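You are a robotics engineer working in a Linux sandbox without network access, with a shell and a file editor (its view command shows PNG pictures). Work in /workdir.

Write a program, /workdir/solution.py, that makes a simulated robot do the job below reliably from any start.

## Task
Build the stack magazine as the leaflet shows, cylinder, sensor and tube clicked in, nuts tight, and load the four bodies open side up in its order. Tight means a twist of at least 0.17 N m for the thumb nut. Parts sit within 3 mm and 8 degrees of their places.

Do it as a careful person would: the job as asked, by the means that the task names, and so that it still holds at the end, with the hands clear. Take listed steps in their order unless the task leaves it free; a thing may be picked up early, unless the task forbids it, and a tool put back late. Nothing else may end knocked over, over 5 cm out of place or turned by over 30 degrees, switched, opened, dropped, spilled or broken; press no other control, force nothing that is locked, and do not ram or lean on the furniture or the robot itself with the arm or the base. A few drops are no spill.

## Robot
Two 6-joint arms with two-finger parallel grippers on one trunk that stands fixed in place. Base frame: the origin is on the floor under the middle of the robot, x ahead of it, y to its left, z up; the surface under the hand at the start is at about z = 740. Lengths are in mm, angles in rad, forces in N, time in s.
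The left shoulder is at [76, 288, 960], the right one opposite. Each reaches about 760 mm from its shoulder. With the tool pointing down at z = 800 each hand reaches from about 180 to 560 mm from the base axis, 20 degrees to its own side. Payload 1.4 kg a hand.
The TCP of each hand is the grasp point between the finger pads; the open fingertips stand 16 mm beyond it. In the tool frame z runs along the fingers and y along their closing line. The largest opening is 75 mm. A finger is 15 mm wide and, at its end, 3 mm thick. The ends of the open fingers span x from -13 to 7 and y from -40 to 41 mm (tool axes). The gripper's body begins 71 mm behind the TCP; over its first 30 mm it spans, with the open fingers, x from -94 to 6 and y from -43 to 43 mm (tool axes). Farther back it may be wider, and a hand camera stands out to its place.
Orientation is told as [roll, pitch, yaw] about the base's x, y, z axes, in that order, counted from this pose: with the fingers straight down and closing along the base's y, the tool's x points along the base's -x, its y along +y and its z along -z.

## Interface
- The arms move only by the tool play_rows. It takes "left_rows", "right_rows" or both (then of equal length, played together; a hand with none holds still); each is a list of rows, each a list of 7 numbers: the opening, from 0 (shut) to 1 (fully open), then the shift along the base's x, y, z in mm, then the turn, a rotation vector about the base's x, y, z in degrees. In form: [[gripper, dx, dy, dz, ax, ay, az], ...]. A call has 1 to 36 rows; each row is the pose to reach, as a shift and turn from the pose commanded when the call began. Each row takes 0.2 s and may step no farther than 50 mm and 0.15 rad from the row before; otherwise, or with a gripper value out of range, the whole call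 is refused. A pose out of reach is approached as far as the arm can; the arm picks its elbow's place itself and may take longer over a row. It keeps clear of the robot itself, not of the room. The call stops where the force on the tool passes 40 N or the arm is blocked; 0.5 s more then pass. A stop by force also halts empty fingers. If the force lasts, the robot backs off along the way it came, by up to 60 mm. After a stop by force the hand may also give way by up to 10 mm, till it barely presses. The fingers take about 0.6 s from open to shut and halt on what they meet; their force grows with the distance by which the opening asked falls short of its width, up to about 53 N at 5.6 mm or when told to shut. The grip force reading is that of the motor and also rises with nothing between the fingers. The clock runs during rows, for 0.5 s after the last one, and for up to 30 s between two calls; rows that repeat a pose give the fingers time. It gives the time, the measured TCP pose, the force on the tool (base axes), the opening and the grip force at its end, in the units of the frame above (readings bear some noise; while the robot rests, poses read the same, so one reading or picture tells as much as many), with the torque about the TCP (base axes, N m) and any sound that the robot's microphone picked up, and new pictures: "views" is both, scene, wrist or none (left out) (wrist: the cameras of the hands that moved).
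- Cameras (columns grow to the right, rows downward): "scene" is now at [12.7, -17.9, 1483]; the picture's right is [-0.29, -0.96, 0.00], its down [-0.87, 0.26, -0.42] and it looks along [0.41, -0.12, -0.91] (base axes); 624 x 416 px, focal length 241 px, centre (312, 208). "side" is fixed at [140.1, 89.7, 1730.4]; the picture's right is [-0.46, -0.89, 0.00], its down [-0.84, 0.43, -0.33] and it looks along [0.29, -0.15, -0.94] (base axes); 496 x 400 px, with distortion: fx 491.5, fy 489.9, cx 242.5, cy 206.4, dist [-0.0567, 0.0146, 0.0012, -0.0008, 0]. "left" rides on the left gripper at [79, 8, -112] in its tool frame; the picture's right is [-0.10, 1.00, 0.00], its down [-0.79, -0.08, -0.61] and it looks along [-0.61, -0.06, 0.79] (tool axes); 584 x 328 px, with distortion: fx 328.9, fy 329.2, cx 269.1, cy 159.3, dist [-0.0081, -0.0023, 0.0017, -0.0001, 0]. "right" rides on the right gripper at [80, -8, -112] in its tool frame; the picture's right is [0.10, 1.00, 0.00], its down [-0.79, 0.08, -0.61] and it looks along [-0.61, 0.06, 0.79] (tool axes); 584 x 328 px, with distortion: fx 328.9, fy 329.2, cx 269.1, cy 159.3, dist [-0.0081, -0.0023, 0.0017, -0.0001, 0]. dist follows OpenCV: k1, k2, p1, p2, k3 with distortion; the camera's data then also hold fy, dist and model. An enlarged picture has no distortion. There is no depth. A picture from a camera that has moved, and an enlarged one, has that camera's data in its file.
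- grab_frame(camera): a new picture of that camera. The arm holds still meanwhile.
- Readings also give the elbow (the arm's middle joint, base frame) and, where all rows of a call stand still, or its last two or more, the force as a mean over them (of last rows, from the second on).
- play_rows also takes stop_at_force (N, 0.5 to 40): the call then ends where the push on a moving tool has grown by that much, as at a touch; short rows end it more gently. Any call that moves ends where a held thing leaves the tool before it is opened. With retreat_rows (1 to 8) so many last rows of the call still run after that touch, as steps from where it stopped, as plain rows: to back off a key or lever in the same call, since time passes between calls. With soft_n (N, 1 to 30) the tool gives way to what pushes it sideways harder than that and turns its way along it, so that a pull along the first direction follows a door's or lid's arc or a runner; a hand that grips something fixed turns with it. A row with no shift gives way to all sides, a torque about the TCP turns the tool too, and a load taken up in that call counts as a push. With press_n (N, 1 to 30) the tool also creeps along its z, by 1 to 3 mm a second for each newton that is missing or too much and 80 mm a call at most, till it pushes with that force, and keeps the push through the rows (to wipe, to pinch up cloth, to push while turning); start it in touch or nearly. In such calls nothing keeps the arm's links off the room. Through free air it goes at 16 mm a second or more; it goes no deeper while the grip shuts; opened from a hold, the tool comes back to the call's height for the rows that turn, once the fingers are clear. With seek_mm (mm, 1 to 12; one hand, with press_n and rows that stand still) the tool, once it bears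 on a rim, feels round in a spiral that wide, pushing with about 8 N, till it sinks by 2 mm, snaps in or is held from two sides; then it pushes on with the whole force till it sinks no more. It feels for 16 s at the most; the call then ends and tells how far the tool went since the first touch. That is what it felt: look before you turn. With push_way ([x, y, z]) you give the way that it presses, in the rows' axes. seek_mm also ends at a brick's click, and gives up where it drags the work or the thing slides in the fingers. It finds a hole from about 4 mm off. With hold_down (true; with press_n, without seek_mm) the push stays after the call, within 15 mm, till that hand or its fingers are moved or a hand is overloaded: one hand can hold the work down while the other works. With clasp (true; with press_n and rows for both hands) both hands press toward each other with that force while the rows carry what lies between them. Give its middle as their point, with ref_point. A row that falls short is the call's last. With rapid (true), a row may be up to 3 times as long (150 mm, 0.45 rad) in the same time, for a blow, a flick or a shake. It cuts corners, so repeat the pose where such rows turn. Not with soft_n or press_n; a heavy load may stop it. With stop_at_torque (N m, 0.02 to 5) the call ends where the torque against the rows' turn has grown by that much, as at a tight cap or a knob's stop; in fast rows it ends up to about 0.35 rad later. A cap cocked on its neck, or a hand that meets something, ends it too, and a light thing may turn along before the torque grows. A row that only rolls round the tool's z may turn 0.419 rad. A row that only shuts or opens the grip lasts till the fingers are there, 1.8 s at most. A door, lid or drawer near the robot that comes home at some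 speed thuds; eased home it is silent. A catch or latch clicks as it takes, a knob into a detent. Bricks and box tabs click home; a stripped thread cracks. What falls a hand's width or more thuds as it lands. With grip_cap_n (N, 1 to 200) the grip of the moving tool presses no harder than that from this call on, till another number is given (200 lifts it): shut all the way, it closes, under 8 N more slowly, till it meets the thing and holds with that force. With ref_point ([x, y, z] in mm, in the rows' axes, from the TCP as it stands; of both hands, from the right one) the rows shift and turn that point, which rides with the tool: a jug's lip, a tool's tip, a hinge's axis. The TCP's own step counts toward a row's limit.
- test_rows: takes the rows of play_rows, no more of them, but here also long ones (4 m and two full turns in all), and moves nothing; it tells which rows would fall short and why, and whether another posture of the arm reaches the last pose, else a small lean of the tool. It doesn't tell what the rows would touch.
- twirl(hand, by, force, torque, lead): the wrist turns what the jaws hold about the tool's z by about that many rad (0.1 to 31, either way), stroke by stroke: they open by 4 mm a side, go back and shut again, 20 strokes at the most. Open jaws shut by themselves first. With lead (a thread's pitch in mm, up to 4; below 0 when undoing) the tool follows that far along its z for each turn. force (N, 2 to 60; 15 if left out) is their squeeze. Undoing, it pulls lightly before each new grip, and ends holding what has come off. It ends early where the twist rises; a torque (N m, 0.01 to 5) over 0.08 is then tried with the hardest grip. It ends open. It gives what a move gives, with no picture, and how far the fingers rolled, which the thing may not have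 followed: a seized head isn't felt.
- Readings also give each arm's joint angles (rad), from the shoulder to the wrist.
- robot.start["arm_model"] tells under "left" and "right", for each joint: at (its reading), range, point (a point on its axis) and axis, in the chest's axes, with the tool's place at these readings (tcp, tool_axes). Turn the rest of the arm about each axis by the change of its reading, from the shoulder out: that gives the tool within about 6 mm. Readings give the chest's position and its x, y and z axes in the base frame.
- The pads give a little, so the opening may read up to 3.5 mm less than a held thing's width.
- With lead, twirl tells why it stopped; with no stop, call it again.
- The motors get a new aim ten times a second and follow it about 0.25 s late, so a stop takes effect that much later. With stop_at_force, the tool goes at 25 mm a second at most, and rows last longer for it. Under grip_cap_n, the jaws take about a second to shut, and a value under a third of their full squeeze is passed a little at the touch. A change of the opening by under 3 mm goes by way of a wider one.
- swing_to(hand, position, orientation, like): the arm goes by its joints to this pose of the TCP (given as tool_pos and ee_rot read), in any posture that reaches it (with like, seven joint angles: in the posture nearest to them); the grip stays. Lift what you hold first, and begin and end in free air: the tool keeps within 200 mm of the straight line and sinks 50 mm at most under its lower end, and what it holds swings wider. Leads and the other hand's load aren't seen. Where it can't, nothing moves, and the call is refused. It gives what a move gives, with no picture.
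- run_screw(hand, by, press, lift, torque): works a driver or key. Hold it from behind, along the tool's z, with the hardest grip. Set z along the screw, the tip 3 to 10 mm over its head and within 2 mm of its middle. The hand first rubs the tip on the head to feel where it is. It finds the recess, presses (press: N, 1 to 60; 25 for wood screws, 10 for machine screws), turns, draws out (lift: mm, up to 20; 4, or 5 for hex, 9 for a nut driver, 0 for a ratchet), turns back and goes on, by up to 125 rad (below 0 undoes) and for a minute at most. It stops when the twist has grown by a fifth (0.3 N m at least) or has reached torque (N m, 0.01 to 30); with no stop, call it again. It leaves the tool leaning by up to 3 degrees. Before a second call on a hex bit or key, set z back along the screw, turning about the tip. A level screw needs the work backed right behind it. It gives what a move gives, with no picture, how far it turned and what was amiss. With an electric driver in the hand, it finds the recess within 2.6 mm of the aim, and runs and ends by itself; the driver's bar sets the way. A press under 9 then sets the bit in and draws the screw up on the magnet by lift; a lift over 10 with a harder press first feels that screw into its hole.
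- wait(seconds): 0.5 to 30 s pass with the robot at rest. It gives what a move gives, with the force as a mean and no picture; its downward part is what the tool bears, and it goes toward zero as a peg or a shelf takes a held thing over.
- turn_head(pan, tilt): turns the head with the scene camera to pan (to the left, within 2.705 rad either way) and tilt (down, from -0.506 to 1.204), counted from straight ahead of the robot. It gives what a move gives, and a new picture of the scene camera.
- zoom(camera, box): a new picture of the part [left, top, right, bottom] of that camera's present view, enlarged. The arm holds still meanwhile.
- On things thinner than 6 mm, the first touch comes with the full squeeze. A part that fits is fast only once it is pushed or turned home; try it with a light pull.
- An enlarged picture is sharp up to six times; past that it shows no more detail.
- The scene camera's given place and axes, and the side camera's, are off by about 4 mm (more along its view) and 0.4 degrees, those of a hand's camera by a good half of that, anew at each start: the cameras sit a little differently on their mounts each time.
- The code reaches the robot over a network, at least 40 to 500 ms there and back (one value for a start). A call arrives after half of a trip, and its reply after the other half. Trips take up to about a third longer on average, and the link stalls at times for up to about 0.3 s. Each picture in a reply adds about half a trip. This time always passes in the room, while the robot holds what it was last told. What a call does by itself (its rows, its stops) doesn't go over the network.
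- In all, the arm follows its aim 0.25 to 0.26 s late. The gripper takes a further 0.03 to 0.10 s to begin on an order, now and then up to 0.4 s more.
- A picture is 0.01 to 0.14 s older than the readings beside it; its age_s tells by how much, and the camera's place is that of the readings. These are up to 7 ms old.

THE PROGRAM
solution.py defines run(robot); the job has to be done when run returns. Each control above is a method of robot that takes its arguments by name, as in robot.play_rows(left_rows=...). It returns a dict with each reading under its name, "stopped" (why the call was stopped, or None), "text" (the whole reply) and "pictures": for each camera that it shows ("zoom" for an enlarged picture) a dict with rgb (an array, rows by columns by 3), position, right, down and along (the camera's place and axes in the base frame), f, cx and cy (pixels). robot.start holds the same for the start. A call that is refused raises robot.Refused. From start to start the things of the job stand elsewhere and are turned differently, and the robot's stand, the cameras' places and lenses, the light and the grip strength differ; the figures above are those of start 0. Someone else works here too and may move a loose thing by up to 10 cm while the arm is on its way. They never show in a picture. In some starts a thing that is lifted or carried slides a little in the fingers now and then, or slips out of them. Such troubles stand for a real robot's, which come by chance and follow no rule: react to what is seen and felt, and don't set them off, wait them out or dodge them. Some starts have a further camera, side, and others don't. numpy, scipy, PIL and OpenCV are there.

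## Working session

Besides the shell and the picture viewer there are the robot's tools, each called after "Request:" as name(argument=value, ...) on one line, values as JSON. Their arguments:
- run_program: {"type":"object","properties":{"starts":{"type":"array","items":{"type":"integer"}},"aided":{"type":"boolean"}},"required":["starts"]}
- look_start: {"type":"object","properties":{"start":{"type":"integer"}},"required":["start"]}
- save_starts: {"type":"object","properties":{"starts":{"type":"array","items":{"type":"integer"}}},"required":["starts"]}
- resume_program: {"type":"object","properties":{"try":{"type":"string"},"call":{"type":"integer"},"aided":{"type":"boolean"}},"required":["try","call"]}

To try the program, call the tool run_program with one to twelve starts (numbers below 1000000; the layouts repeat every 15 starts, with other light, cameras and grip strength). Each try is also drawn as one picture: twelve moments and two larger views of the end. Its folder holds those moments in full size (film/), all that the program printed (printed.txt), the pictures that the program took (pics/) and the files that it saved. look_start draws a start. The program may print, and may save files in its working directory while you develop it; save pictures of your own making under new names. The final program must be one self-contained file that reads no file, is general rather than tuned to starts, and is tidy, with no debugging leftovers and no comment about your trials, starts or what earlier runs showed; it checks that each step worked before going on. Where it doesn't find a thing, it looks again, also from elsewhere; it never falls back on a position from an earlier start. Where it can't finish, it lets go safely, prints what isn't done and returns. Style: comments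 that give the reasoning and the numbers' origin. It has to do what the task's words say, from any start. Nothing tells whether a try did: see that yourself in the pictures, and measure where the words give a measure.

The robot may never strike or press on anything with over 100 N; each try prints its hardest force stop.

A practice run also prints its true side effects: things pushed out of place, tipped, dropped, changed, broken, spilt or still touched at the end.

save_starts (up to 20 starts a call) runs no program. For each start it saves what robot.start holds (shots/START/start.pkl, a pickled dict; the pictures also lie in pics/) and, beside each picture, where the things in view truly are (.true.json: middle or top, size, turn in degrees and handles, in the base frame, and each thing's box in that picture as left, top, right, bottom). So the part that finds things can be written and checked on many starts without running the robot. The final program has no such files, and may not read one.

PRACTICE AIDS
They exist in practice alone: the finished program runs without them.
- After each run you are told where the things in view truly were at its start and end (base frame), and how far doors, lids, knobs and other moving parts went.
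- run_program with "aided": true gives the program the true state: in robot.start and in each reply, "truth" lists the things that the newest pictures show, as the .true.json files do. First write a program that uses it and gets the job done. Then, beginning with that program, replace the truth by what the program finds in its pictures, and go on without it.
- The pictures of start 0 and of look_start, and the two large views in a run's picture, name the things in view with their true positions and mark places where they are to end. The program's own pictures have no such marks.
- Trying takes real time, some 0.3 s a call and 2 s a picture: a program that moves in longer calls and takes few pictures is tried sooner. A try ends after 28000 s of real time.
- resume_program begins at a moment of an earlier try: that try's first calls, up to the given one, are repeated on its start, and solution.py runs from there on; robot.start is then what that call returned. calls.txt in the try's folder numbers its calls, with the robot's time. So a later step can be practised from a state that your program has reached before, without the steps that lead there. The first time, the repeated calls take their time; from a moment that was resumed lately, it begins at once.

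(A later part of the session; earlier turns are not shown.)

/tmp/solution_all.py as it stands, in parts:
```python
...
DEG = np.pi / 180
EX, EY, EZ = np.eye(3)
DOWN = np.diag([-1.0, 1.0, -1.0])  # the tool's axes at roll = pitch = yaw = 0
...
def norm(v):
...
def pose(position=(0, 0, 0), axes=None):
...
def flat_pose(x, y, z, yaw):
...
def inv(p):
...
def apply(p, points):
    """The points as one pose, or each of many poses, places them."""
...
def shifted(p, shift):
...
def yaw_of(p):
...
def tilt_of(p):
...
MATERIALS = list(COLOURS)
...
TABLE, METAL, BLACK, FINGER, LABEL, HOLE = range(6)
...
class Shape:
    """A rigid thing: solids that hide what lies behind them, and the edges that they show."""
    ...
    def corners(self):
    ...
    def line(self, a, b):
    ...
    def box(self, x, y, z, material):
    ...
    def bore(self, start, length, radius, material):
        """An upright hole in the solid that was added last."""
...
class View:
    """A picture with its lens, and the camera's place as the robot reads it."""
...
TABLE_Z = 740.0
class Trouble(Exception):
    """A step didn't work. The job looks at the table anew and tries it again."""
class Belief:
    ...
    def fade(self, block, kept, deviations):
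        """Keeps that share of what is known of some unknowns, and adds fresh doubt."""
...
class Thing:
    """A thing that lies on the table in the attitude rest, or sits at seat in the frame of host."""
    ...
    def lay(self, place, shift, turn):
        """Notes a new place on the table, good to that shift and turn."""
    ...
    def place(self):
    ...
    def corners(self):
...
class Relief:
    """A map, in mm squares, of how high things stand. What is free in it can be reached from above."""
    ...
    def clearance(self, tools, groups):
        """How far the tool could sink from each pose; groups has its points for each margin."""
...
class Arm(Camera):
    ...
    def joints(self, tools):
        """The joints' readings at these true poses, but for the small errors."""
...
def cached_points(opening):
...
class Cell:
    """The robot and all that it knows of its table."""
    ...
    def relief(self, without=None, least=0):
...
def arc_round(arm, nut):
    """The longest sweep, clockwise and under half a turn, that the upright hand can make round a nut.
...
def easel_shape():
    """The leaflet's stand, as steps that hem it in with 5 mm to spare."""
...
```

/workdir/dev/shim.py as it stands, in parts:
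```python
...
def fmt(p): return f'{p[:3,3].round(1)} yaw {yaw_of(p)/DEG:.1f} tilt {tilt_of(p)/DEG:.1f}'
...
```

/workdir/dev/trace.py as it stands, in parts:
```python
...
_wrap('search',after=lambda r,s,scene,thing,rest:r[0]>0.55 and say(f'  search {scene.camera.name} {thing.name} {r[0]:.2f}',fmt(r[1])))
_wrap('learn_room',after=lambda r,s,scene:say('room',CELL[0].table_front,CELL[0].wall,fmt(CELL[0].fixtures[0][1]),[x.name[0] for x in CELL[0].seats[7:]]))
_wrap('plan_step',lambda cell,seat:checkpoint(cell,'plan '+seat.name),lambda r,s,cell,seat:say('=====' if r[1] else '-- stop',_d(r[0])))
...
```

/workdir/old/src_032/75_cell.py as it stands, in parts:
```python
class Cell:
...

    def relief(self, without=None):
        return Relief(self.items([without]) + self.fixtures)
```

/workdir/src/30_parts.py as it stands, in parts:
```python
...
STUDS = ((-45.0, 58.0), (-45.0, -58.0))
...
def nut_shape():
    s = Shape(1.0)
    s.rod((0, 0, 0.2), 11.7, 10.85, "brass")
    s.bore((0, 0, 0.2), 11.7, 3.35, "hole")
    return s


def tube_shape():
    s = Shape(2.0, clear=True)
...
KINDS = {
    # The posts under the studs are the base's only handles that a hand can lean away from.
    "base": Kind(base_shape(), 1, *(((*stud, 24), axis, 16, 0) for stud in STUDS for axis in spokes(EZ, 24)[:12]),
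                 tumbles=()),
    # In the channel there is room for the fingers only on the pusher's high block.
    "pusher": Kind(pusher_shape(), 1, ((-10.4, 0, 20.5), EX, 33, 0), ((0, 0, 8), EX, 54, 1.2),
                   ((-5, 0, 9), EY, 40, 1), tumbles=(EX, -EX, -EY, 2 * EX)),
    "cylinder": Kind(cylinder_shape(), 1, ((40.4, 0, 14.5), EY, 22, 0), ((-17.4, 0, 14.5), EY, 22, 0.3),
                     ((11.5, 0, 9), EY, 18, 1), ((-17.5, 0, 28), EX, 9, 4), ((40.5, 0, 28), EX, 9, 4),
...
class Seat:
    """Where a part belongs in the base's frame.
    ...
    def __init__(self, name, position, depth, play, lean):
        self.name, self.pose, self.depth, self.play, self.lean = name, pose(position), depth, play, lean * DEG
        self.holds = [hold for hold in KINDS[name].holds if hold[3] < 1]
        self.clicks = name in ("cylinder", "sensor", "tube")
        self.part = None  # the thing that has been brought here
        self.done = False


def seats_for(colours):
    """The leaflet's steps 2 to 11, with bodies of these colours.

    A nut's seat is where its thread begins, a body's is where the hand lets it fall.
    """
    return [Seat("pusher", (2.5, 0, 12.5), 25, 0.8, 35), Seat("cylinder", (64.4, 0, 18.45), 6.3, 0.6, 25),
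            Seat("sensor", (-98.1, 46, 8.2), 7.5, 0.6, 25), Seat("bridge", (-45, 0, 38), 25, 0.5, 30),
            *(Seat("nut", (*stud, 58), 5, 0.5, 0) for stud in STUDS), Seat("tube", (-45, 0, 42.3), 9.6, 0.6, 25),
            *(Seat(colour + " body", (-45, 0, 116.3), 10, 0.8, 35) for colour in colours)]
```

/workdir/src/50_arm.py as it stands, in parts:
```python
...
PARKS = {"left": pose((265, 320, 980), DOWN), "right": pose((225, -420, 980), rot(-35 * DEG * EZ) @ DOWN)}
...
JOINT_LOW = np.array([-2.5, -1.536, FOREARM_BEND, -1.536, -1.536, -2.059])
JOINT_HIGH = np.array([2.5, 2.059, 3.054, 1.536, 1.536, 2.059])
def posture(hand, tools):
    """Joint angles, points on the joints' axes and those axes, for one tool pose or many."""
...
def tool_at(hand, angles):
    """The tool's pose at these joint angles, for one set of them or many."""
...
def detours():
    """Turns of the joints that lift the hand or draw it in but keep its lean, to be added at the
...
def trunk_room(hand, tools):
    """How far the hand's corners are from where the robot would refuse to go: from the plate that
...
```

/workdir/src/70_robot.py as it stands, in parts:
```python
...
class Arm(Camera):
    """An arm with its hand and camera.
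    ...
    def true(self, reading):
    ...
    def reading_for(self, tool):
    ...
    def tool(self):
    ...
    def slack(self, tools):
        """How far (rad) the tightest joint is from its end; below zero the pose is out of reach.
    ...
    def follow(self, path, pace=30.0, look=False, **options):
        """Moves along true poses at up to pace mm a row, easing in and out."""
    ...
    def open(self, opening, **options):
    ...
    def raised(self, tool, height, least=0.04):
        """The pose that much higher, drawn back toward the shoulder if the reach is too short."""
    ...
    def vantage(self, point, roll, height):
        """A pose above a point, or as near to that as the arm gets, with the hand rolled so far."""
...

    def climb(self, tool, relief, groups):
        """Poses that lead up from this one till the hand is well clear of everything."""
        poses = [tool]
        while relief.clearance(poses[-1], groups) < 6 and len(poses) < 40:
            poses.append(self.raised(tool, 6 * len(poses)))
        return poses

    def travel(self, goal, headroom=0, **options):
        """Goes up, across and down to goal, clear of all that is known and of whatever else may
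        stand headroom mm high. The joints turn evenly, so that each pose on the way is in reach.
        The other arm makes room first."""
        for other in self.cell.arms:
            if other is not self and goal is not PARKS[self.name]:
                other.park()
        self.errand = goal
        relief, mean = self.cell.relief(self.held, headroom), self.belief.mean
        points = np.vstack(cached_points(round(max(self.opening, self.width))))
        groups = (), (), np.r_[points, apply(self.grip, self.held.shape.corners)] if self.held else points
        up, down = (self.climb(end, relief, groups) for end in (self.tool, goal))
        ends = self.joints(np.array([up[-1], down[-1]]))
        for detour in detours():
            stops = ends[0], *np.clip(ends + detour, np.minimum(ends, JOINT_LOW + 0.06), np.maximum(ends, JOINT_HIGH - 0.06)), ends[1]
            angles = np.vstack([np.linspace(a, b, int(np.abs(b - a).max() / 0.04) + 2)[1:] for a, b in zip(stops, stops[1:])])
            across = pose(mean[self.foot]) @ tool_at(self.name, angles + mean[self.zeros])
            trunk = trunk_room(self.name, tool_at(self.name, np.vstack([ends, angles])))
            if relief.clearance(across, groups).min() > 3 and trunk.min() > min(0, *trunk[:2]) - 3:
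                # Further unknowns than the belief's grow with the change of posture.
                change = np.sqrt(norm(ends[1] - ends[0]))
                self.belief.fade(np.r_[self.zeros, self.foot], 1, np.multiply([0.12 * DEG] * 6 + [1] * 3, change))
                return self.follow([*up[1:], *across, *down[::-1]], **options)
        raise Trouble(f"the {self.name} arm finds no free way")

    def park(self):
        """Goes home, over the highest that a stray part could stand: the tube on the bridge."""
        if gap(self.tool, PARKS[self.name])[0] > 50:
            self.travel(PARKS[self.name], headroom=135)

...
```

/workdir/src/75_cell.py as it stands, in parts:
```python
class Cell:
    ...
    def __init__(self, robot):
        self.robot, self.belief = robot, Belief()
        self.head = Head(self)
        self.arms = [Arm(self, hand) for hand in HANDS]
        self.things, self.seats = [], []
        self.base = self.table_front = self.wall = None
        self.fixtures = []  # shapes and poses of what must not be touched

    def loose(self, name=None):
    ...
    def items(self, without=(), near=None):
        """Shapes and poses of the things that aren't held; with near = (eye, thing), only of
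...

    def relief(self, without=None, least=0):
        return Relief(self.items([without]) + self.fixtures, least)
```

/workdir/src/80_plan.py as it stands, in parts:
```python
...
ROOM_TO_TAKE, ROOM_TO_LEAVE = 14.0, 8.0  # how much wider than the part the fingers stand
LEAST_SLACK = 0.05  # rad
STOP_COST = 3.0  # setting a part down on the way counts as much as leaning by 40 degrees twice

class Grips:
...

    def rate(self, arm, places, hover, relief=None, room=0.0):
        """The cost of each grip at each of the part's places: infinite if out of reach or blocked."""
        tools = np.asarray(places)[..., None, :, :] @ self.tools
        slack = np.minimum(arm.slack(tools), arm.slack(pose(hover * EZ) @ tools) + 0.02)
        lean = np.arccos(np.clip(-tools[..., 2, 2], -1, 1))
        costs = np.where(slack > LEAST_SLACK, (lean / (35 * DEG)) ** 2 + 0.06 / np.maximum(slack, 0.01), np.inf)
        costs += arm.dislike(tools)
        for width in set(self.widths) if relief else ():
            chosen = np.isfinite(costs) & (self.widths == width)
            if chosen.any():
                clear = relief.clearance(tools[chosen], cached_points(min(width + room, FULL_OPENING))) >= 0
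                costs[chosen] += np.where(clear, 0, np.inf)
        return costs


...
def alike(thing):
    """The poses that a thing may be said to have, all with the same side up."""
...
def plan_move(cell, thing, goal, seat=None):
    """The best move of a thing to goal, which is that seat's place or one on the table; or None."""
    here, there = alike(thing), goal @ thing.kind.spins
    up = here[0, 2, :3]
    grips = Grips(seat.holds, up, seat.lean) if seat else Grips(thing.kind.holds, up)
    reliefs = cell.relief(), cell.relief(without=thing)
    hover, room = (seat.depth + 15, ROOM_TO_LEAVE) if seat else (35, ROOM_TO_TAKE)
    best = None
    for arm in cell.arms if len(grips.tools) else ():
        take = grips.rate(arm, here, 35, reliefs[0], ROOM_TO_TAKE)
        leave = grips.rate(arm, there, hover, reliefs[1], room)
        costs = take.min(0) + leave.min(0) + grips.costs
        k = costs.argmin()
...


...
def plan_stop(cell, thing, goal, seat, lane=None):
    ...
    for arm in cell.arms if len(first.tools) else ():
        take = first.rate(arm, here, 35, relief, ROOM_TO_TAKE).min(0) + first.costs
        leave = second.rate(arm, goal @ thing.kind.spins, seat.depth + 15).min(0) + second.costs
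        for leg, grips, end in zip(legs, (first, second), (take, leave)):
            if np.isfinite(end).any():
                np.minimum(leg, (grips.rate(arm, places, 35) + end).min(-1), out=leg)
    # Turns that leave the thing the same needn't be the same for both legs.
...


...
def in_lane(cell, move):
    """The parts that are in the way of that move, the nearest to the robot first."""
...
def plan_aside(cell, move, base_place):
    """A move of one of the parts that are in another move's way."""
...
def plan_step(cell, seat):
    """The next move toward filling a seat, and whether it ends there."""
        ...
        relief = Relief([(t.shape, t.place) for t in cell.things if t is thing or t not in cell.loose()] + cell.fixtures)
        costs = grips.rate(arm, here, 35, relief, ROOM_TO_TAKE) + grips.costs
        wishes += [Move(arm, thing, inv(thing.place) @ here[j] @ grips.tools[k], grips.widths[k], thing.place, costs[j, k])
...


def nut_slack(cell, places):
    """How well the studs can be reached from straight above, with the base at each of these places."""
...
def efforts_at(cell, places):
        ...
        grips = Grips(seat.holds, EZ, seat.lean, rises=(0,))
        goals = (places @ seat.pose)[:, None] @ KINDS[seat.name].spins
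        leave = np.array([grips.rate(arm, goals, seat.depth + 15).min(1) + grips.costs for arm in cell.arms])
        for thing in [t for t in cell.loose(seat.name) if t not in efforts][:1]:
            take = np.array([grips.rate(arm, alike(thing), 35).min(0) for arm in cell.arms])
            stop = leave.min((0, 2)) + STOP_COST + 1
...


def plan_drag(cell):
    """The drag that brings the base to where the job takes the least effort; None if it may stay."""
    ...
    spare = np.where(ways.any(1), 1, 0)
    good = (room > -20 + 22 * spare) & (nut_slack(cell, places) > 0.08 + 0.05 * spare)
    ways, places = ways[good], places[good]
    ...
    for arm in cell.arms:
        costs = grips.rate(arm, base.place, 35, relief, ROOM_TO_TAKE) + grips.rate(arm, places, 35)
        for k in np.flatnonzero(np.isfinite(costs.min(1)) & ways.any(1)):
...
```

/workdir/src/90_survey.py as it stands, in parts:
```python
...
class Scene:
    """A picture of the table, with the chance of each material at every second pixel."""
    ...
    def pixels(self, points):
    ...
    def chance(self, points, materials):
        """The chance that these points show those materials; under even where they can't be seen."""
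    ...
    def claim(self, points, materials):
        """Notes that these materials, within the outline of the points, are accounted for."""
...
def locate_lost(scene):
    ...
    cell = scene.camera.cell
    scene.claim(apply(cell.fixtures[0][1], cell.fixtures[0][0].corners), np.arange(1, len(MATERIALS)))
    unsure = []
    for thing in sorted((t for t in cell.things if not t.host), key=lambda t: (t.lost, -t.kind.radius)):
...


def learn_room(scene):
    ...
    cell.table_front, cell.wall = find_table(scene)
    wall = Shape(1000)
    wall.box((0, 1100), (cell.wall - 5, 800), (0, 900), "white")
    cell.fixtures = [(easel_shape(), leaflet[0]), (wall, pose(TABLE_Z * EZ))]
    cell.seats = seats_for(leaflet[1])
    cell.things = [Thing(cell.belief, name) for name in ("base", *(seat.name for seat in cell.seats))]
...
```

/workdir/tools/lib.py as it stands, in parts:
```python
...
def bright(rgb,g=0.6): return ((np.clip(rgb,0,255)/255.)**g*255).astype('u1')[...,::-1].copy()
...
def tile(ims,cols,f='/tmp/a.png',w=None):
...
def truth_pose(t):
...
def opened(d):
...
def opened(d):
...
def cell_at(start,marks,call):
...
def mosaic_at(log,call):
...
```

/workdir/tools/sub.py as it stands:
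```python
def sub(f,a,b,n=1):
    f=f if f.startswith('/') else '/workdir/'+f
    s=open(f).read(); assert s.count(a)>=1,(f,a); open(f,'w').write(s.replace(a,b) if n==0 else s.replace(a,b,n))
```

```bash
cd /workdir; cat > /tmp/e2.py <<'E'
exec(open('/workdir/tools/sub.py').read())
f='src/70_robot.py'
sub(f,'''            if relief.clearance(across, groups).min() > 3 and trunk.min() > min(0, *trunk[:2]) - 3:
                # Further unknowns than the belief's grow with the change of posture.
''','''            away = np.abs(angles[:, None] - ends).max(-1).min(-1) > 0.03
            if (relief.clearance(across, groups)[away] > 3).all() and trunk.min() > min(0, *trunk[:2]) - 3:
                # The errors also change a little with the posture, in ways that the belief doesn't model.
''')
f='src/80_plan.py'
sub(f,'''LEAST_SLACK = 0.05  # rad
''','''LEAST_SLACK, SEAT_SLACK = 0.05, 0.08  # rad; lining up at a seat takes more
''')
sub(f,'''    def rate(self, arm, places, hover, relief=None, room=0.0):
        """The cost of each grip at each of the part's places: infinite if out of reach or blocked."""
        tools = np.asarray(places)[..., None, :, :] @ self.tools
''','''    def rate(self, arm, places, relief=None, seat=None):
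        """The cost of each grip at each of the part's places, on the table or at a seat: infinite
        if out of reach or blocked."""
        hover, room, least = (seat.depth + 15, ROOM_TO_LEAVE, SEAT_SLACK) if seat else (35, ROOM_TO_TAKE, LEAST_SLACK)
        tools = np.asarray(places)[..., None, :, :] @ self.tools
''')
sub(f,'slack > LEAST_SLACK, (lean','slack > least, (lean')
sub(f,'''    here, there = alike(thing), goal @ thing.kind.spins
''','''    here, there = alike(thing), goal @ (seat or thing.kind).spins
''')
sub(f,'''    hover, room = (seat.depth + 15, ROOM_TO_LEAVE) if seat else (35, ROOM_TO_TAKE)
    best = None
''','''    best = None
''')
sub(f,'''        take = grips.rate(arm, here, 35, reliefs[0], ROOM_TO_TAKE)
        leave = grips.rate(arm, there, hover, reliefs[1], room)
''','''        take, leave = grips.rate(arm, here, reliefs[0]), grips.rate(arm, there, reliefs[1], seat)
''')
sub(f,'first.rate(arm, here, 35, relief, ROOM_TO_TAKE)','first.rate(arm, here, relief)')
sub(f,'second.rate(arm, goal @ thing.kind.spins, seat.depth + 15)','second.rate(arm, goal @ seat.spins, seat=seat)')
sub(f,'grips.rate(arm, places, 35) + end','grips.rate(arm, places) + end')
sub(f,'grips.rate(arm, here, 35, relief, ROOM_TO_TAKE)','grips.rate(arm, here, relief)')
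sub(f,'[:, None] @ KINDS[seat.name].spins','[:, None] @ seat.spins')
sub(f,'grips.rate(arm, goals, seat.depth + 15)','grips.rate(arm, goals, seat=seat)')
sub(f,'grips.rate(arm, alike(thing), 35)','grips.rate(arm, alike(thing))')
sub(f,'grips.rate(arm, base.place, 35, relief, ROOM_TO_TAKE) + grips.rate(arm, places, 35)','grips.rate(arm, base.place, relief) + grips.rate(arm, places)')
sub(f,'nut_slack(cell, places) > 0.08 + 0.05 * spare','nut_slack(cell, places) > SEAT_SLACK + 0.01 + 0.04 * spare')
f='src/30_parts.py'
sub(f,'''        self.clicks =''','''        self.spins = KINDS[name].spins
        self.clicks =''')
sub(f,'''    return [Seat("pusher", (2.5''','''    seats = [Seat("pusher", (2.5''')
sub(f,'''            Seat("sensor", (-98.1, 46, 8.2), 7.5, 0.6, 25), Seat("bridge", (-45, 0, 38), 25, 0.5, 30),
            *(Seat("nut", (*stud, 58), 5, 0.5, 0) for stud in STUDS), Seat("tube", (-45, 0, 42.3), 9.6, 0.6, 25),
            *(Seat(colour + " body", (-45, 0, 116.3), 10, 0.8, 35) for colour in colours)]
''','''             Seat("sensor", (-98.1, 46, 8.2), 7.5, 0.6, 25), Seat("bridge", (-45, 0, 38), 25, 0.5, 30),
             *(Seat("nut", (*stud, 58), 5, 0.5, 0) for stud in STUDS), Seat("tube", (-45, 0, 42.3), 9.6, 0.6, 25),
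             *(Seat(colour + " body", (-45, 0, 116.3), 10, 0.8, 35) for colour in colours)]
    # A body tips toward one finger as they part. The first one, which has to pass between the
    # channel's walls, may only tip along the channel, or its edge can catch on one of them.
    seats[7].spins = seats[7].spins[np.abs(seats[7].spins[:, 0, 1]) > 0.85]
    return seats
''')
sub(f,'''((40.4, 0, 14.5), EY, 22, 0), ((-17.4, 0, 14.5), EY, 22, 0.3)''','''((40.4, 0, 16), EY, 22, 0), ((-17.4, 0, 16), EY, 22, 0.3)''')
sub(f,'''    s.bore((0, 0, 0.2), 11.7, 3.35, "hole")
    return s


def tube''','''    s.bore((0, 0, 0.2), 11.7, 3.35, "brass")
    return s


def tube''')
E
python3 /tmp/e2.py; grep -n "rate(" src/*.py; export OMP_NUM_THREADS=1; cat > tools/simplan.py <<'E'
exec(open('/workdir/tools/lib.py').read())
import json,time,traceback
NAMES={'magazine base':'base','pusher block':'pusher','tube bridge':'bridge','feed cylinder':'cylinder','light sensor':'sensor','thumb nut':'nut','stack tube':'tube','wide-bore cylinder body':'body'}
FRONT=json.load(open('/workdir/tools/front.json'))
class R: pass
def make(s):
    r=R(); r.start=pickle.load(open(f'/workdir/shots/{s}/start.pkl','rb')); cell=Cell(r); th={}
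    for f in glob.glob(f'/workdir/shots/{s}/pics/*.true.json'):
        for t in json.load(open(f))['things']: th[(t['name'],tuple(t['centre']))]=t
    cols=['purple','yellow','teal','purple']; cell.seats=seats_for(cols); leaf=None
    for t in th.values():
        if t['name'] in NAMES:
            n=NAMES[t['name']]
            if n=='body': n=cols.pop(0)+' body'
            cell.things.append(Thing(cell.belief,n)); cell.things[-1].lay(truth_pose(t),1,0.01)
            if n=='base': cell.base=cell.things[-1]
        else: leaf=truth_pose(t)
    front,left=FRONT[str(s%15)]
    if leaf is None: leaf=flat_pose(front+490,30,740,-np.pi/2)
    cell.fixtures.append((easel_shape(),leaf@pose((0,-95,0))))
    sh=Shape(500); sh.box((0,1100),(left-5,800),(0,900),'white'); cell.fixtures.append((sh,pose((0,0,740))))
    cell.table_front=front; cell.wall=left
    return cell
STAT=[]
def _follow(self,path,**k):
    path=np.array(path); sl=self.slack(path); STAT.append((np.linalg.norm(np.diff(path[:,:3,3],axis=0),axis=1).sum(),path[:,2,3].max(),sl.min()))
    self.reading=self.reading_for(path[-1])
Arm.follow=_follow
def d(m): return f"{m.thing.name[:6]}:{m.arm.name[0]}{tilt_of(m.goal@m.hold@pose(axes=DOWN))/DEG:.0f}({m.cost:.1f})"
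def go(m,seat=None):
    arm=m.arm; tool=m.thing.place@m.hold; top=m.thing.corners[:,2].max(); arm.opening=arm.width=min(m.width+14,75)
    arm.travel(arm.raised(tool,max(top-tool[2,3]+28,30))); arm.follow([arm.tool,tool]); arm.opening=0; arm.width=m.width
    if m.thing.name!='base':
        arm.held=m.thing; arm.grip=inv(m.hold); arm.travel(arm.raised(m.goal@m.hold,seat.depth+12 if seat else 20))
    arm.held=None; arm.opening=arm.width=min(m.width+9,75); arm.follow([arm.tool,arm.raised(m.goal@m.hold,45)])
def sim(cell,tag):
    out=[]; t0=time.time(); STAT.clear()
    try:
        for arm in cell.arms: arm.park()
        for arm in cell.arms:
            for roll,height in ((0,150),(1.2,130),(-1.2,130)): arm.travel(arm.vantage(cell.base.place[:3,3],roll,height))
        for k in range(14):
            mv=plan_drag(cell)
            if not mv: break
            if in_lane(cell,mv):
                m=plan_aside(cell,mv,mv.goal); go(m); m.thing.lay(m.goal,1,1); out.append('aside '+d(m))
            else:
                if len(mv.path)>=9: mv.goal=mv.path[5]
                go(mv); cell.base.lay(mv.goal,1,1); out.append(f'drag {d(mv)} to {mv.goal[:2,3].round()} {yaw_of(mv.goal)/DEG:.0f}')
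        for seat in cell.seats:
            for k in range(6):
                m,end=plan_step(cell,seat); go(m,seat if end else None)
                if end:
                    seat.part=m.thing; m.thing.host,m.thing.seat=cell.base,inv(cell.base.place)@m.goal; out.append(d(m))
                    if 'body' in seat.name: m.thing.seat=pose((-45,0,13))
                    if 'nut' in seat.name: m.thing.seat=shifted(seat.pose,-8*EZ); out.append(str([len(arc_round(a,m.thing)) for a in cell.arms]))
                    break
                m.thing.lay(m.goal,1,1); out.append('STOP '+d(m))
            else: out.append('FAIL '+seat.name)
        for arm in cell.arms: arm.park()
    except Trouble as e: out.append('TROUBLE '+str(e))
    S=np.array(STAT); print(tag,' | '.join(out),f'[{time.time()-t0:.0f}s] path max {S[:,0].max():.0f} sum {S[:,0].sum():.0f} zmax {S[:,1].max():.0f} slack {S[:,2].min():.3f}',flush=True)
if __name__=='__main__':
    for s in map(int,sys.argv[1:]): sim(make(s),str(s))
E
python3 - <<'E'
exec(open('/workdir/tools/lib.py').read())
import json
for s in (0,1,2):
    for f in glob.glob(f'/workdir/shots/{s}/pics/*scene*.true.json'):
        for t in json.load(open(f))['things']:
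            if 'leaf' in t['name'] or 'sheet' in t['name'] or 'instr' in t['name']: print(s,t['name'],t['centre'],t['yaw'])
E
grep -h ' room ' runs/032_start4[567]/trace.txt
```

```text
src/40_vision.py:175:        for k, (_, offset) in enumerate(self.joined):
src/80_plan.py:35:    def rate(self, arm, places, relief=None, seat=None):
src/80_plan.py:78:        take, leave = grips.rate(arm, here, reliefs[0]), grips.rate(arm, there, reliefs[1], seat)
src/80_plan.py:109:        take = first.rate(arm, here, relief).min(0) + first.costs
src/80_plan.py:110:        leave = second.rate(arm, goal @ seat.spins, seat=seat).min(0) + second.costs
src/80_plan.py:113:                np.minimum(leg, (grips.rate(arm, places) + end).min(-1), out=leg)
src/80_plan.py:168:        costs = grips.rate(arm, here, relief) + grips.costs
src/80_plan.py:200:        leave = np.array([grips.rate(arm, goals, seat=seat).min(1) + grips.costs for arm in cell.arms])
src/80_plan.py:202:            take = np.array([grips.rate(arm, alike(thing)).min(0) for arm in cell.arms])
src/80_plan.py:226:        costs = grips.rate(arm, base.place, relief) + grips.rate(arm, places)
src/90_survey.py:245:    calibrate(cell)
src/90_survey.py:267:def calibrate(cell):
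0 magazine leaflet [748.0, 38.0, 873.0] -94.0
1 magazine leaflet [738.0, 90.0, 873.0] -97.0
2 magazine leaflet [751.0, 43.0, 873.0] -72.0
[12 7s] room 244 496 [659.6  44.9 740. ] yaw -93.3 tilt 0.0 ['p', 'y', 't', 'p']
[12 8s] room 242 496 [649.6  99.6 740. ] yaw -96.2 tilt 0.0 ['p', 'y', 't', 'p']
[12 8s] room 242 446 [666.   13.1 740. ] yaw -72.8 tilt 0.0 ['p', 'y', 't', 'p']
```

```bash
cd /workdir; export OMP_NUM_THREADS=1; sed -i 's/pose((0,-95,0))/pose((0,-89,0))/' tools/simplan.py; (python3 tools/simplan.py 0 1 2 3 4 5 6 7 > /tmp/p1.txt 2>&1 &  python3 tools/simplan.py 8 9 10 11 12 13 14 > /tmp/p2.txt 2>&1; wait); cat /tmp/p1.txt /tmp/p2.txt
```

```text
0 aside cylind:r5(4.1) | aside bridge:l0(3.7) | drag base:r20(7.7) to [468.  14.] -59 | drag base:r0(5.9) to [412.  11.] -50 | pusher:l10(0.7) | cylind:r0(0.3) | sensor:l10(0.8) | bridge:l0(0.2) | nut:r0(0.8) | [27, 2] | nut:r0(0.3) | [27, 27] | tube:r0(0.4) | purple:l0(0.5) | yellow:l0(0.4) | teal b:r5(0.4) | purple:r5(0.4) [40s] path max 683 sum 16767 zmax 986 slack 0.061
1 aside bridge:r0(4.1) | aside sensor:l5(4.0) | drag base:l0(5.2) to [396.  93.] 59 | pusher:l0(0.2) | cylind:l5(0.3) | sensor:l5(0.3) | bridge:r0(0.4) | nut:l0(0.3) | [27, 27] | nut:l0(0.3) | [27, 12] | tube:r0(0.4) | purple:r5(0.4) | yellow:r5(0.4) | teal b:r5(0.4) | purple:r5(0.4) [19s] path max 646 sum 14057 zmax 985 slack 0.104
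2 aside purple:r0(3.9) | drag base:r0(7.2) to [445. -70.] 75 | pusher:l20(1.5) | cylind:l0(0.3) | sensor:l20(1.4) | bridge:l25(1.8) | nut:r0(0.3) | [6, 27] | nut:r0(0.5) | [0, 27] | tube:r0(0.3) | purple:r0(0.3) | yellow:r0(0.3) | teal b:r0(0.3) | purple:r0(0.3) [28s] path max 581 sum 11651 zmax 988 slack 0.046
3 aside bridge:r0(4.2) | drag base:l0(8.9) to [483.  52.] -48 | drag base:r0(7.4) to [433.   4.] -12 | pusher:l0(0.4) | cylind:l25(2.0) | sensor:l10(0.8) | bridge:r0(0.4) | nut:l0(0.2) | [27, 7] | nut:l0(0.3) | [27, 27] | tube:r10(0.7) | purple:r5(0.4) | yellow:r0(0.4) | teal b:r0(0.3) | purple:r0(0.3) [25s] path max 626 sum 14993 zmax 1004 slack 0.055
4 aside bridge:l15(4.0) | aside nut:l10(4.7) | aside cylind:l0(4.6) | drag base:l5(20.2) to [495.  48.] -89 | drag base:l0(18.7) to [432.  85.] -83 | STOP pusher:l45(8.8) | pusher:l15(1.1) | cylind:l10(0.7) | STOP sensor:l40(7.0) | sensor:l0(0.5) | bridge:l15(0.7) | nut:l0(0.2) | [27, 0] | nut:l0(0.2) | [27, 4] | tube:r25(1.5) | purple:l25(1.8) | yellow:l0(0.4) | teal b:r35(2.8) | purple:r30(2.1) [27s] path max 731 sum 16186 zmax 1110 slack -0.315
Traceback (most recent call last):
  File "/workdir/tools/simplan.py", line 64, in <module>
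    for s in map(int,sys.argv[1:]): sim(make(s),str(s))
                                    ~~~^^^^^^^^^^^^^^^^
  File "/workdir/tools/simplan.py", line 62, in sim
    S=np.array(STAT); print(tag,' | '.join(out),f'[{time.time()-t0:.0f}s] path max {S[:,0].max():.0f} sum {S[:,0].sum():.0f} zmax {S[:,1].max():.0f} slack {S[:,2].min():.3f}',flush=True)
                                                                                    ~^^^^^
IndexError: too many indices for array: array is 1-dimensional, but 2 were indexed
8 aside bridge:l0(3.9) | drag base:l0(7.3) to [435.  -6.] -49 | pusher:l10(0.8) | cylind:l15(1.2) | sensor:l0(0.3) | bridge:l0(0.3) | nut:l0(0.4) | [27, 2] | nut:r0(0.2) | [27, 27] | tube:r0(0.3) | purple:r10(0.7) | yellow:r5(0.4) | teal b:r5(0.7) | purple:r5(0.5) [20s] path max 598 sum 12997 zmax 999 slack 0.082
9 aside bridge:l0(3.9) | aside pusher:l0(4.9) | aside sensor:l10(4.7) | drag base:l20(22.9) to [544.  77.] -68 | aside sensor:l0(4.1) | drag base:l0(12.0) to [510.  40.] -22 | drag base:l0(10.8) to [475.  -2.] -5 | pusher:l10(0.9) | cylind:l25(2.0) | sensor:l0(0.2) | bridge:l0(0.5) | nut:r0(0.5) | [27, 4] | nut:r0(0.3) | [6, 27] | tube:r15(1.1) | purple:r5(0.4) | yellow:r35(3.1) | teal b:r5(0.4) | purple:r5(0.5) [17s] path max 598 sum 14580 zmax 1032 slack 0.021
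10 aside bridge:l0(3.9) | aside yellow:r0(4.0) | drag base:l0(9.5) to [425.  24.] -41 | pusher:l0(0.3) | STOP cylind:l10(4.5) | cylind:r5(0.6) | sensor:l0(0.2) | bridge:l0(0.2) | nut:l0(0.2) | [27, 0] | nut:r0(0.2) | [27, 27] | tube:l0(0.3) | purple:r15(0.7) | yellow:r5(0.4) | teal b:r5(0.4) | purple:r5(0.7) [39s] path max 638 sum 17494 zmax 989 slack 0.056
11 aside purple:r0(3.7) | aside bridge:l0(4.0) | aside yellow:r0(3.8) | aside purple:r0(4.2) | aside teal b:r5(4.3) | drag base:l0(14.1) to [495.  64.] 82 | drag base:l0(11.4) to [433.  94.] 34 | pusher:l0(0.4) | cylind:l15(1.5) | sensor:l0(0.4) | bridge:l0(0.2) | nut:r0(0.7) | [27, 5] | STOP nut:r25(5.7) | nut:r0(0.3) | [27, 11] | tube:r5(0.4) | purple:r5(0.5) | yellow:r5(0.5) | teal b:r5(0.6) | purple:r5(0.6) [46s] path max 603 sum 17904 zmax 1025 slack 0.028
12 aside bridge:l0(3.9) | aside cylind:r30(10.6) | drag base:l0(6.2) to [421.  -7.] -30 | pusher:l0(0.3) | cylind:r5(0.9) | sensor:l5(0.5) | bridge:l0(0.3) | nut:l0(0.4) | [27, 7] | nut:r0(0.2) | [27, 27] | tube:r10(0.8) | purple:r5(0.4) | yellow:r0(0.3) | teal b:r0(0.3) | purple:r0(0.3) [36s] path max 640 sum 15787 zmax 1012 slack 0.042
13 aside bridge:r0(3.9) | aside tube:l5(4.2) | aside cylind:l0(3.8) | aside nut:l0(4.1) | aside sensor:r0(4.2) | drag base:r10(12.0) to [493.  13.] 70 | drag base:l0(6.6) to [428.  25.] 44 | pusher:l0(0.5) | cylind:l0(0.4) | sensor:r0(0.3) | bridge:r0(0.2) | nut:l0(0.2) | [27, 27] | nut:r0(0.2) | [6, 27] | tube:l0(0.2) | purple:r5(0.6) | yellow:r0(0.3) | teal b:r0(0.3) | purple:r30(2.1) [50s] path max 666 sum 18828 zmax 1007 slack 0.046
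14 aside nut:r0(3.8) | aside bridge:l0(4.2) | aside sensor:r0(4.1) | drag base:r0(4.9) to [394.  43.] 67 | pusher:l0(0.3) | cylind:l5(0.4) | sensor:r0(0.4) | bridge:l0(0.5) | nut:r0(0.3) | [27, 27] | nut:r0(0.3) | [11, 27] | tube:r0(0.4) | purple:r0(0.3) | yellow:r0(0.3) | teal b:r0(0.3) | purple:r0(0.3) [27s] path max 616 sum 15494 zmax 991 slack 0.049
```

```bash
cd /workdir; export OMP_NUM_THREADS=1; cat tools/front.json; cat > /tmp/q.py <<'E'
__name__='x'
exec(open('/workdir/tools/simplan.py').read())
for s in (4,5):
    cell=make(s)
    pts=np.vstack(cached_points(75))
    for arm in cell.arms:
        print(s,arm.name,fmt(arm.tool),cell.relief(None,135).clearance(arm.tool,((),(),pts)),cell.relief(None,135).clearance(PARKS[arm.name],((),(),pts)),apply(arm.tool,pts)[:,1].max(),apply(PARKS[arm.name],pts)[:,1].max(),cell.wall, arm.slack(PARKS[arm.name]), arm.joints(PARKS[arm.name]))
E
python3 /tmp/q.py; grep -h ' room ' runs/032_*/trace.txt
```

```text
{"0": [242.0, 500.0], "1": [240.0, 508.0], "2": [242.0, 444.0], "3": [290.0, 444.0], "4": [340.0, 494.0], "5": [238.0, 434.0], "6": [345, 446.0], "7": [240, 436.0], "8": [238.0, 436.0], "9": [346.0, 496.0], "10": [240.0, 490.0], "11": [290, 500.0], "12": [238.0, 452.0], "13": [290, 484.0], "14": [240, 450]}4 left [287.9 417.6 959.6] yaw 162.6 tilt 179.5 -649.8805872766472 81.0 501.212791200435 405.0 494.0 0.2151194937567804 [ 0.08 -0.08  1.9   1.32  0.    0.08]
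4 right [ 278.2 -184.3 1006.6] yaw 99.8 tilt 179.8 107.49594661727997 81.0 -99.57708197056259 -341.8355544292575 494.0 0.21570754523555458 [-0.62 -0.09  1.91  1.32  0.   -0.01]
5 left [302.1 385.5 979.5] yaw -175.3 tilt 179.6 -684.2547436490461 81.0 469.4931820727143 405.0 434.0 0.21580344539234586 [ 0.08 -0.08  1.9   1.32  0.    0.08]
5 right [ 290.4 -320.8 1009. ] yaw 48.5 tilt 179.5 109.8082113917684 81.0 -236.2158113862333 -341.8355544292575 434.0 0.21553352832227435 [-0.62 -0.09  1.91  1.32 -0.   -0.01]
[12 7s] room 244 496 [659.6  44.9 740. ] yaw -93.3 tilt 0.0 ['p', 'y', 't', 'p']
[12 8s] room 242 496 [649.6  99.6 740. ] yaw -96.2 tilt 0.0 ['p', 'y', 't', 'p']
[12 8s] room 242 446 [666.   13.1 740. ] yaw -72.8 tilt 0.0 ['p', 'y', 't', 'p']
[12 7s] room 286 504 [704.2  11.3 740. ] yaw -96.7 tilt 0.0 ['p', 'y', 't', 'p']
[12 7s] room 330 500 [744.  -66.7 740. ] yaw -86.7 tilt 0.0 ['p', 'y', 't', 'p']
[12 8s] room 232 444 [646.7  -1.8 740. ] yaw -91.0 tilt 0.0 ['p', 'y', 't', 'p']
[12 7s] room 324 448 [745.3  84.4 740. ] yaw -81.2 tilt 0.0 ['p', 'y', 't', 'p']
[12 8s] room 202 450 [601.3  27.1 740. ] yaw -91.7 tilt 0.0 ['p', 'y', 't', 'p']
[12 8s] room 234 446 [664.9 -63.8 740. ] yaw -100.0 tilt 0.0 ['p', 'y', 't', 'p']
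[12 7s] room 242 502 [669.6  52.  740. ] yaw -85.7 tilt 0.0 ['p', 'y', 't', 'p']
[12 8s] room 298 508 [742.2  62.7 740. ] yaw -101.2 tilt 0.0 ['p', 'y', 't', 'p']
[12 7s] room 240 452 [670.7  59.3 740. ] yaw -84.5 tilt 0.0 ['p', 'y', 't', 'p']
```

```bash
cd /workdir; export OMP_NUM_THREADS=1; cat > /tmp/e3.py <<'E'
exec(open('/workdir/tools/sub.py').read())
f='src/70_robot.py'
a=open('/workdir/'+f).read()
i,j=a.index('    def travel(self'),a.index('    def park(self')
a=a[:i]+'''    def way_across(self, start, end, relief, points):
        """Poses from start to end with all joints turning evenly, so that each of them is in reach.
        They are well clear of the things, and no nearer to the robot or the wall than need be."""
        zeros, foot = self.belief.mean[self.zeros], self.belief.mean[self.foot]
        ends = self.joints(np.array([start, end]))
        low, high = np.minimum(ends, JOINT_LOW + 0.06), np.maximum(ends, JOINT_HIGH - 0.06)
        for detour in detours():
            stops = ends[0], *np.clip(ends + detour, low, high), ends[1]
            angles = np.vstack([np.linspace(a, b, int(np.abs(b - a).max() / 0.04) + 2) for a, b in zip(stops, stops[1:])])
            tools = pose(foot) @ tool_at(self.name, angles + zeros)
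            room = np.minimum(trunk_room(self.name, tool_at(self.name, angles)),
                              self.cell.wall - 20 - apply(tools, points)[..., 1].max(-1))
            if relief.clearance(tools, ((), (), points)).min() > 3 and room.min() > min(0, room[0], room[-1]) - 3:
                return tools
        raise Trouble(f"the {self.name} arm finds no free way")

    def travel(self, goal, headroom=0, **options):
        """Goes up, across and down to goal, clear of all that is known and of whatever else may
        stand headroom mm high. The other arm makes room first."""
        for other in self.cell.arms:
            if other is not self and goal is not PARKS[self.name]:
                other.park()
        self.errand = goal
        relief = Relief(self.cell.items() + self.cell.easel, headroom)
        points = np.vstack(cached_points(round(max(self.opening, self.width))))
        if self.held:
            points = np.r_[points, apply(self.grip, self.held.shape.corners)]
        up, down = self.climb(self.tool, relief, points), self.climb(goal, relief, points)
        across = self.way_across(up[-1], down[-1], relief, points)
        # The errors also change a little with the posture, in ways that the belief doesn't model.
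        change = np.sqrt(norm(self.joints(goal) - self.joints(self.tool)))
        self.belief.fade(np.r_[self.zeros, self.foot], 1, np.multiply([0.12 * DEG] * 6 + [1] * 3, change))
        self.follow([*up[1:], *across, *down[::-1]], **options)

'''+a[j:]
open('/workdir/'+f,'w').write(a)
sub(f,'''    def climb(self, tool, relief, groups):
        """Poses that lead up from this one till the hand is well clear of everything."""
        poses = [tool]
        while relief.clearance(poses[-1], groups) < 6 and len(poses) < 40:''','''    def climb(self, tool, relief, points):
        """Poses that lead up from this one till these points of the hand are well clear of everything."""
        poses = [tool]
        while relief.clearance(poses[-1], ((), (), points)) < 6 and len(poses) < 50:''')
f='src/75_cell.py'
sub(f,'''        self.base = self.table_front = self.wall = None
        self.fixtures = []  # shapes and poses of what must not be touched
''','''        self.base = self.table_front = None
        self.wall = 420.0  # the y of the wall on the left; till it is seen, just beyond the arm
        self.easel = []  # the shape and pose of the leaflet's stand, once it is found

    @property
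    def fixtures(self):
        wall = Shape(1000)
        wall.box((0, 1100), (self.wall - 5, 800), (0, 900), "white")
        return self.easel + [(wall, pose(TABLE_Z * EZ))]
''')
sub(f,'''    def relief(self, without=None, least=0):
        return Relief(self.items([without]) + self.fixtures, least)''','''    def relief(self, without=None):
        return Relief(self.items([without]) + self.fixtures)''')
f='src/90_survey.py'
sub(f,'''    wall = Shape(1000)
    wall.box((0, 1100), (cell.wall - 5, 800), (0, 900), "white")
    cell.fixtures = [(easel_shape(), leaflet[0]), (wall, pose(TABLE_Z * EZ))]
''','''    cell.easel = [(easel_shape(), leaflet[0])]
''')
sub(f,'''    scene.claim(apply(cell.fixtures[0][1], cell.fixtures[0][0].corners), np.arange(1, len(MATERIALS)))
''','''    for shape, place in cell.easel:
        scene.claim(apply(place, shape.corners), np.arange(1, len(MATERIALS)))
''')
sub('tools/simplan.py','''    cell.fixtures.append((easel_shape(),leaf@pose((0,-89,0))))
    sh=Shape(500); sh.box((0,1100),(left-5,800),(0,900),'white'); cell.fixtures.append((sh,pose((0,0,740))))
''','''    cell.easel=[(easel_shape(),leaf@pose((0,-89,0)))]
''')
sub('dev/trace.py','CELL[0].fixtures[0][1]','CELL[0].easel[0][1]')
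E
python3 /tmp/e3.py; (python3 tools/simplan.py 4 5 > /tmp/p1.txt 2>&1 &  python3 tools/simplan.py 6 7 > /tmp/p2.txt 2>&1; wait); cat /tmp/p1.txt /tmp/p2.txt
cat > /tmp/q.py <<'E'
exec(open('/workdir/tools/lib.py').read())
ims=[]
for d in ('032_start52','032_start49'):
    start,log,marks=opened(d); cell=cell_at(start,marks,10**6 if 0 else min(marks)); c=[k for k in log if log[k][0]=='turn_head'][0]
    cell.head.view=View(log[c][2]['pictures']['scene']); cell.table_front=None
    v=mosaic_at(log,c); sc=Scene(cell.head,v)
    xs, ys = np.arange(150, 420, 4), np.arange(-300, 300, 2)
    bare = sc.chance(np.stack(np.meshgrid(xs, ys, [TABLE_Z]), -1)[:, :, 0], TABLE) > 0.6
    print(dict(zip(xs.tolist(),bare.mean(0).round(2).tolist())))
    im=bright(v.rgb,0.8)
    for x in (200,240,290,340):
        p=sc.pixels(np.array([(x,-300,740),(x,300,740.)])).astype(int); cv2.line(im,tuple(p[0]),tuple(p[1]),(0,0,255),1)
    ims.append(im)
tile(ims,2,w=(900,700))
E
python3 /tmp/q.py
```

```text
4 aside bridge:l15(4.0) | aside nut:l10(4.7) | aside cylind:l0(4.6) | drag base:l5(20.2) to [495.  48.] -89 | drag base:l0(18.7) to [432.  85.] -83 | STOP pusher:l45(8.8) | pusher:l15(1.1) | cylind:l10(0.7) | STOP sensor:l40(7.0) | sensor:l0(0.5) | bridge:l15(0.7) | nut:l0(0.2) | [27, 0] | nut:l0(0.2) | [27, 4] | tube:r25(1.5) | purple:l25(1.8) | yellow:l0(0.4) | teal b:r35(2.8) | purple:r30(2.1) [20s] path max 731 sum 15994 zmax 1007 slack 0.042
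5 aside bridge:l10(4.1) | aside nut:l5(4.2) | drag base:l0(13.2) to [424.   9.] -46 | drag base:r0(8.2) to [401.  -5.] -33 | pusher:l0(0.3) | STOP cylind:l25(9.9) | cylind:r10(1.0) | sensor:l0(0.3) | bridge:l0(0.2) | nut:r0(0.4) | [27, 9] | nut:l0(0.8) | [27, 27] | tube:r0(0.3) | purple:r5(0.4) | yellow:r0(0.3) | teal b:r0(0.3) | purple:r0(0.3) [29s] path max 699 sum 18186 zmax 1009 slack 0.041
6 aside bridge:l0(4.3) | aside pusher:l0(5.0) | aside sensor:l25(6.2) | drag base:l15(22.7) to [524.  44.] -83 | drag base:l0(19.7) to [450.  72.] -72 | pusher:l0(0.3) | STOP cylind:l15(9.9) | cylind:l10(0.9) | sensor:l15(0.8) | bridge:l0(0.2) | STOP nut:r0(4.7) | nut:l0(0.9) | [27, 0] | nut:r0(0.9) | [27, 6] | STOP tube:r35(7.1) | tube:r20(1.3) | purple:r25(1.8) | yellow:r25(1.8) | teal b:r25(1.8) | purple:r25(1.8) [17s] path max 653 sum 17747 zmax 1026 slack 0.029
7 aside bridge:r0(4.0) | aside cylind:l0(4.3) | drag base:l0(7.5) to [379.  -8.] -49 | pusher:l0(0.3) | cylind:l10(0.8) | sensor:l5(0.4) | bridge:r0(0.3) | nut:r0(0.4) | [27, 9] | nut:r0(0.5) | [27, 27] | tube:r0(0.4) | purple:r5(0.4) | yellow:r0(0.4) | teal b:r0(0.3) | STOP purple:r40(6.4) | purple:r0(0.3) [27s] path max 600 sum 13555 zmax 1018 slack 0.069
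{150: 0.0, 154: 0.0, 158: 0.0, 162: 0.0, 166: 0.0, 170: 0.0, 174: 0.0, 178: 0.0, 182: 0.0, 186: 0.0, 190: 0.0, 194: 0.0, 198: 0.0, 202: 0.0, 206: 0.0, 210: 0.96, 214: 0.95, 218: 0.93, 222: 0.92, 226: 0.92, 230: 0.9, 234: 0.89, 238: 0.88, 242: 0.86, 246: 0.81, 250: 0.78, 254: 0.78, 258: 0.8, 262: 0.8, 266: 0.79, 270: 0.81, 274: 0.79, 278: 0.79, 282: 0.8, 286: 0.79, 290: 0.79, 294: 0.8, 298: 0.75, 302: 0.73, 306: 0.73, 310: 0.73, 314: 0.69, 318: 0.71, 322: 0.76, 326: 0.81, 330: 0.86, 334: 0.85, 338: 0.85, 342: 0.85, 346: 0.87, 350: 0.9, 354: 0.91, 358: 0.94, 362: 1.0, 366: 1.0, 370: 1.0, 374: 1.0, 378: 1.0, 382: 1.0, 386: 0.93, 390: 0.77, 394: 0.68, 398: 0.59, 402: 0.52, 406: 0.49, 410: 0.4, 414: 0.42, 418: 0.47}
{150: 0.0, 154: 0.0, 158: 0.0, 162: 0.0, 166: 0.0, 170: 0.0, 174: 0.0, 178: 0.0, 182: 0.0, 186: 0.0, 190: 0.0, 194: 0.0, 198: 0.0, 202: 0.0, 206: 0.0, 210: 0.0, 214: 0.0, 218: 0.0, 222: 0.0, 226: 0.0, 230: 0.0, 234: 0.0, 238: 0.0, 242: 0.0, 246: 0.0, 250: 0.0, 254: 0.0, 258: 0.0, 262: 0.0, 266: 0.0, 270: 0.0, 274: 0.0, 278: 0.0, 282: 0.0, 286: 0.0, 290: 0.0, 294: 0.0, 298: 0.0, 302: 0.0, 306: 0.0, 310: 0.0, 314: 0.0, 318: 0.0, 322: 0.0, 326: 0.0, 330: 0.0, 334: 0.15, 338: 0.79, 342: 1.0, 346: 1.0, 350: 0.96, 354: 0.94, 358: 0.94, 362: 0.93, 366: 0.92, 370: 0.92, 374: 0.92, 378: 0.92, 382: 0.93, 386: 0.93, 390: 0.91, 394: 0.87, 398: 0.85, 402: 0.85, 406: 0.76, 410: 0.71, 414: 0.69, 418: 0.67}
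```

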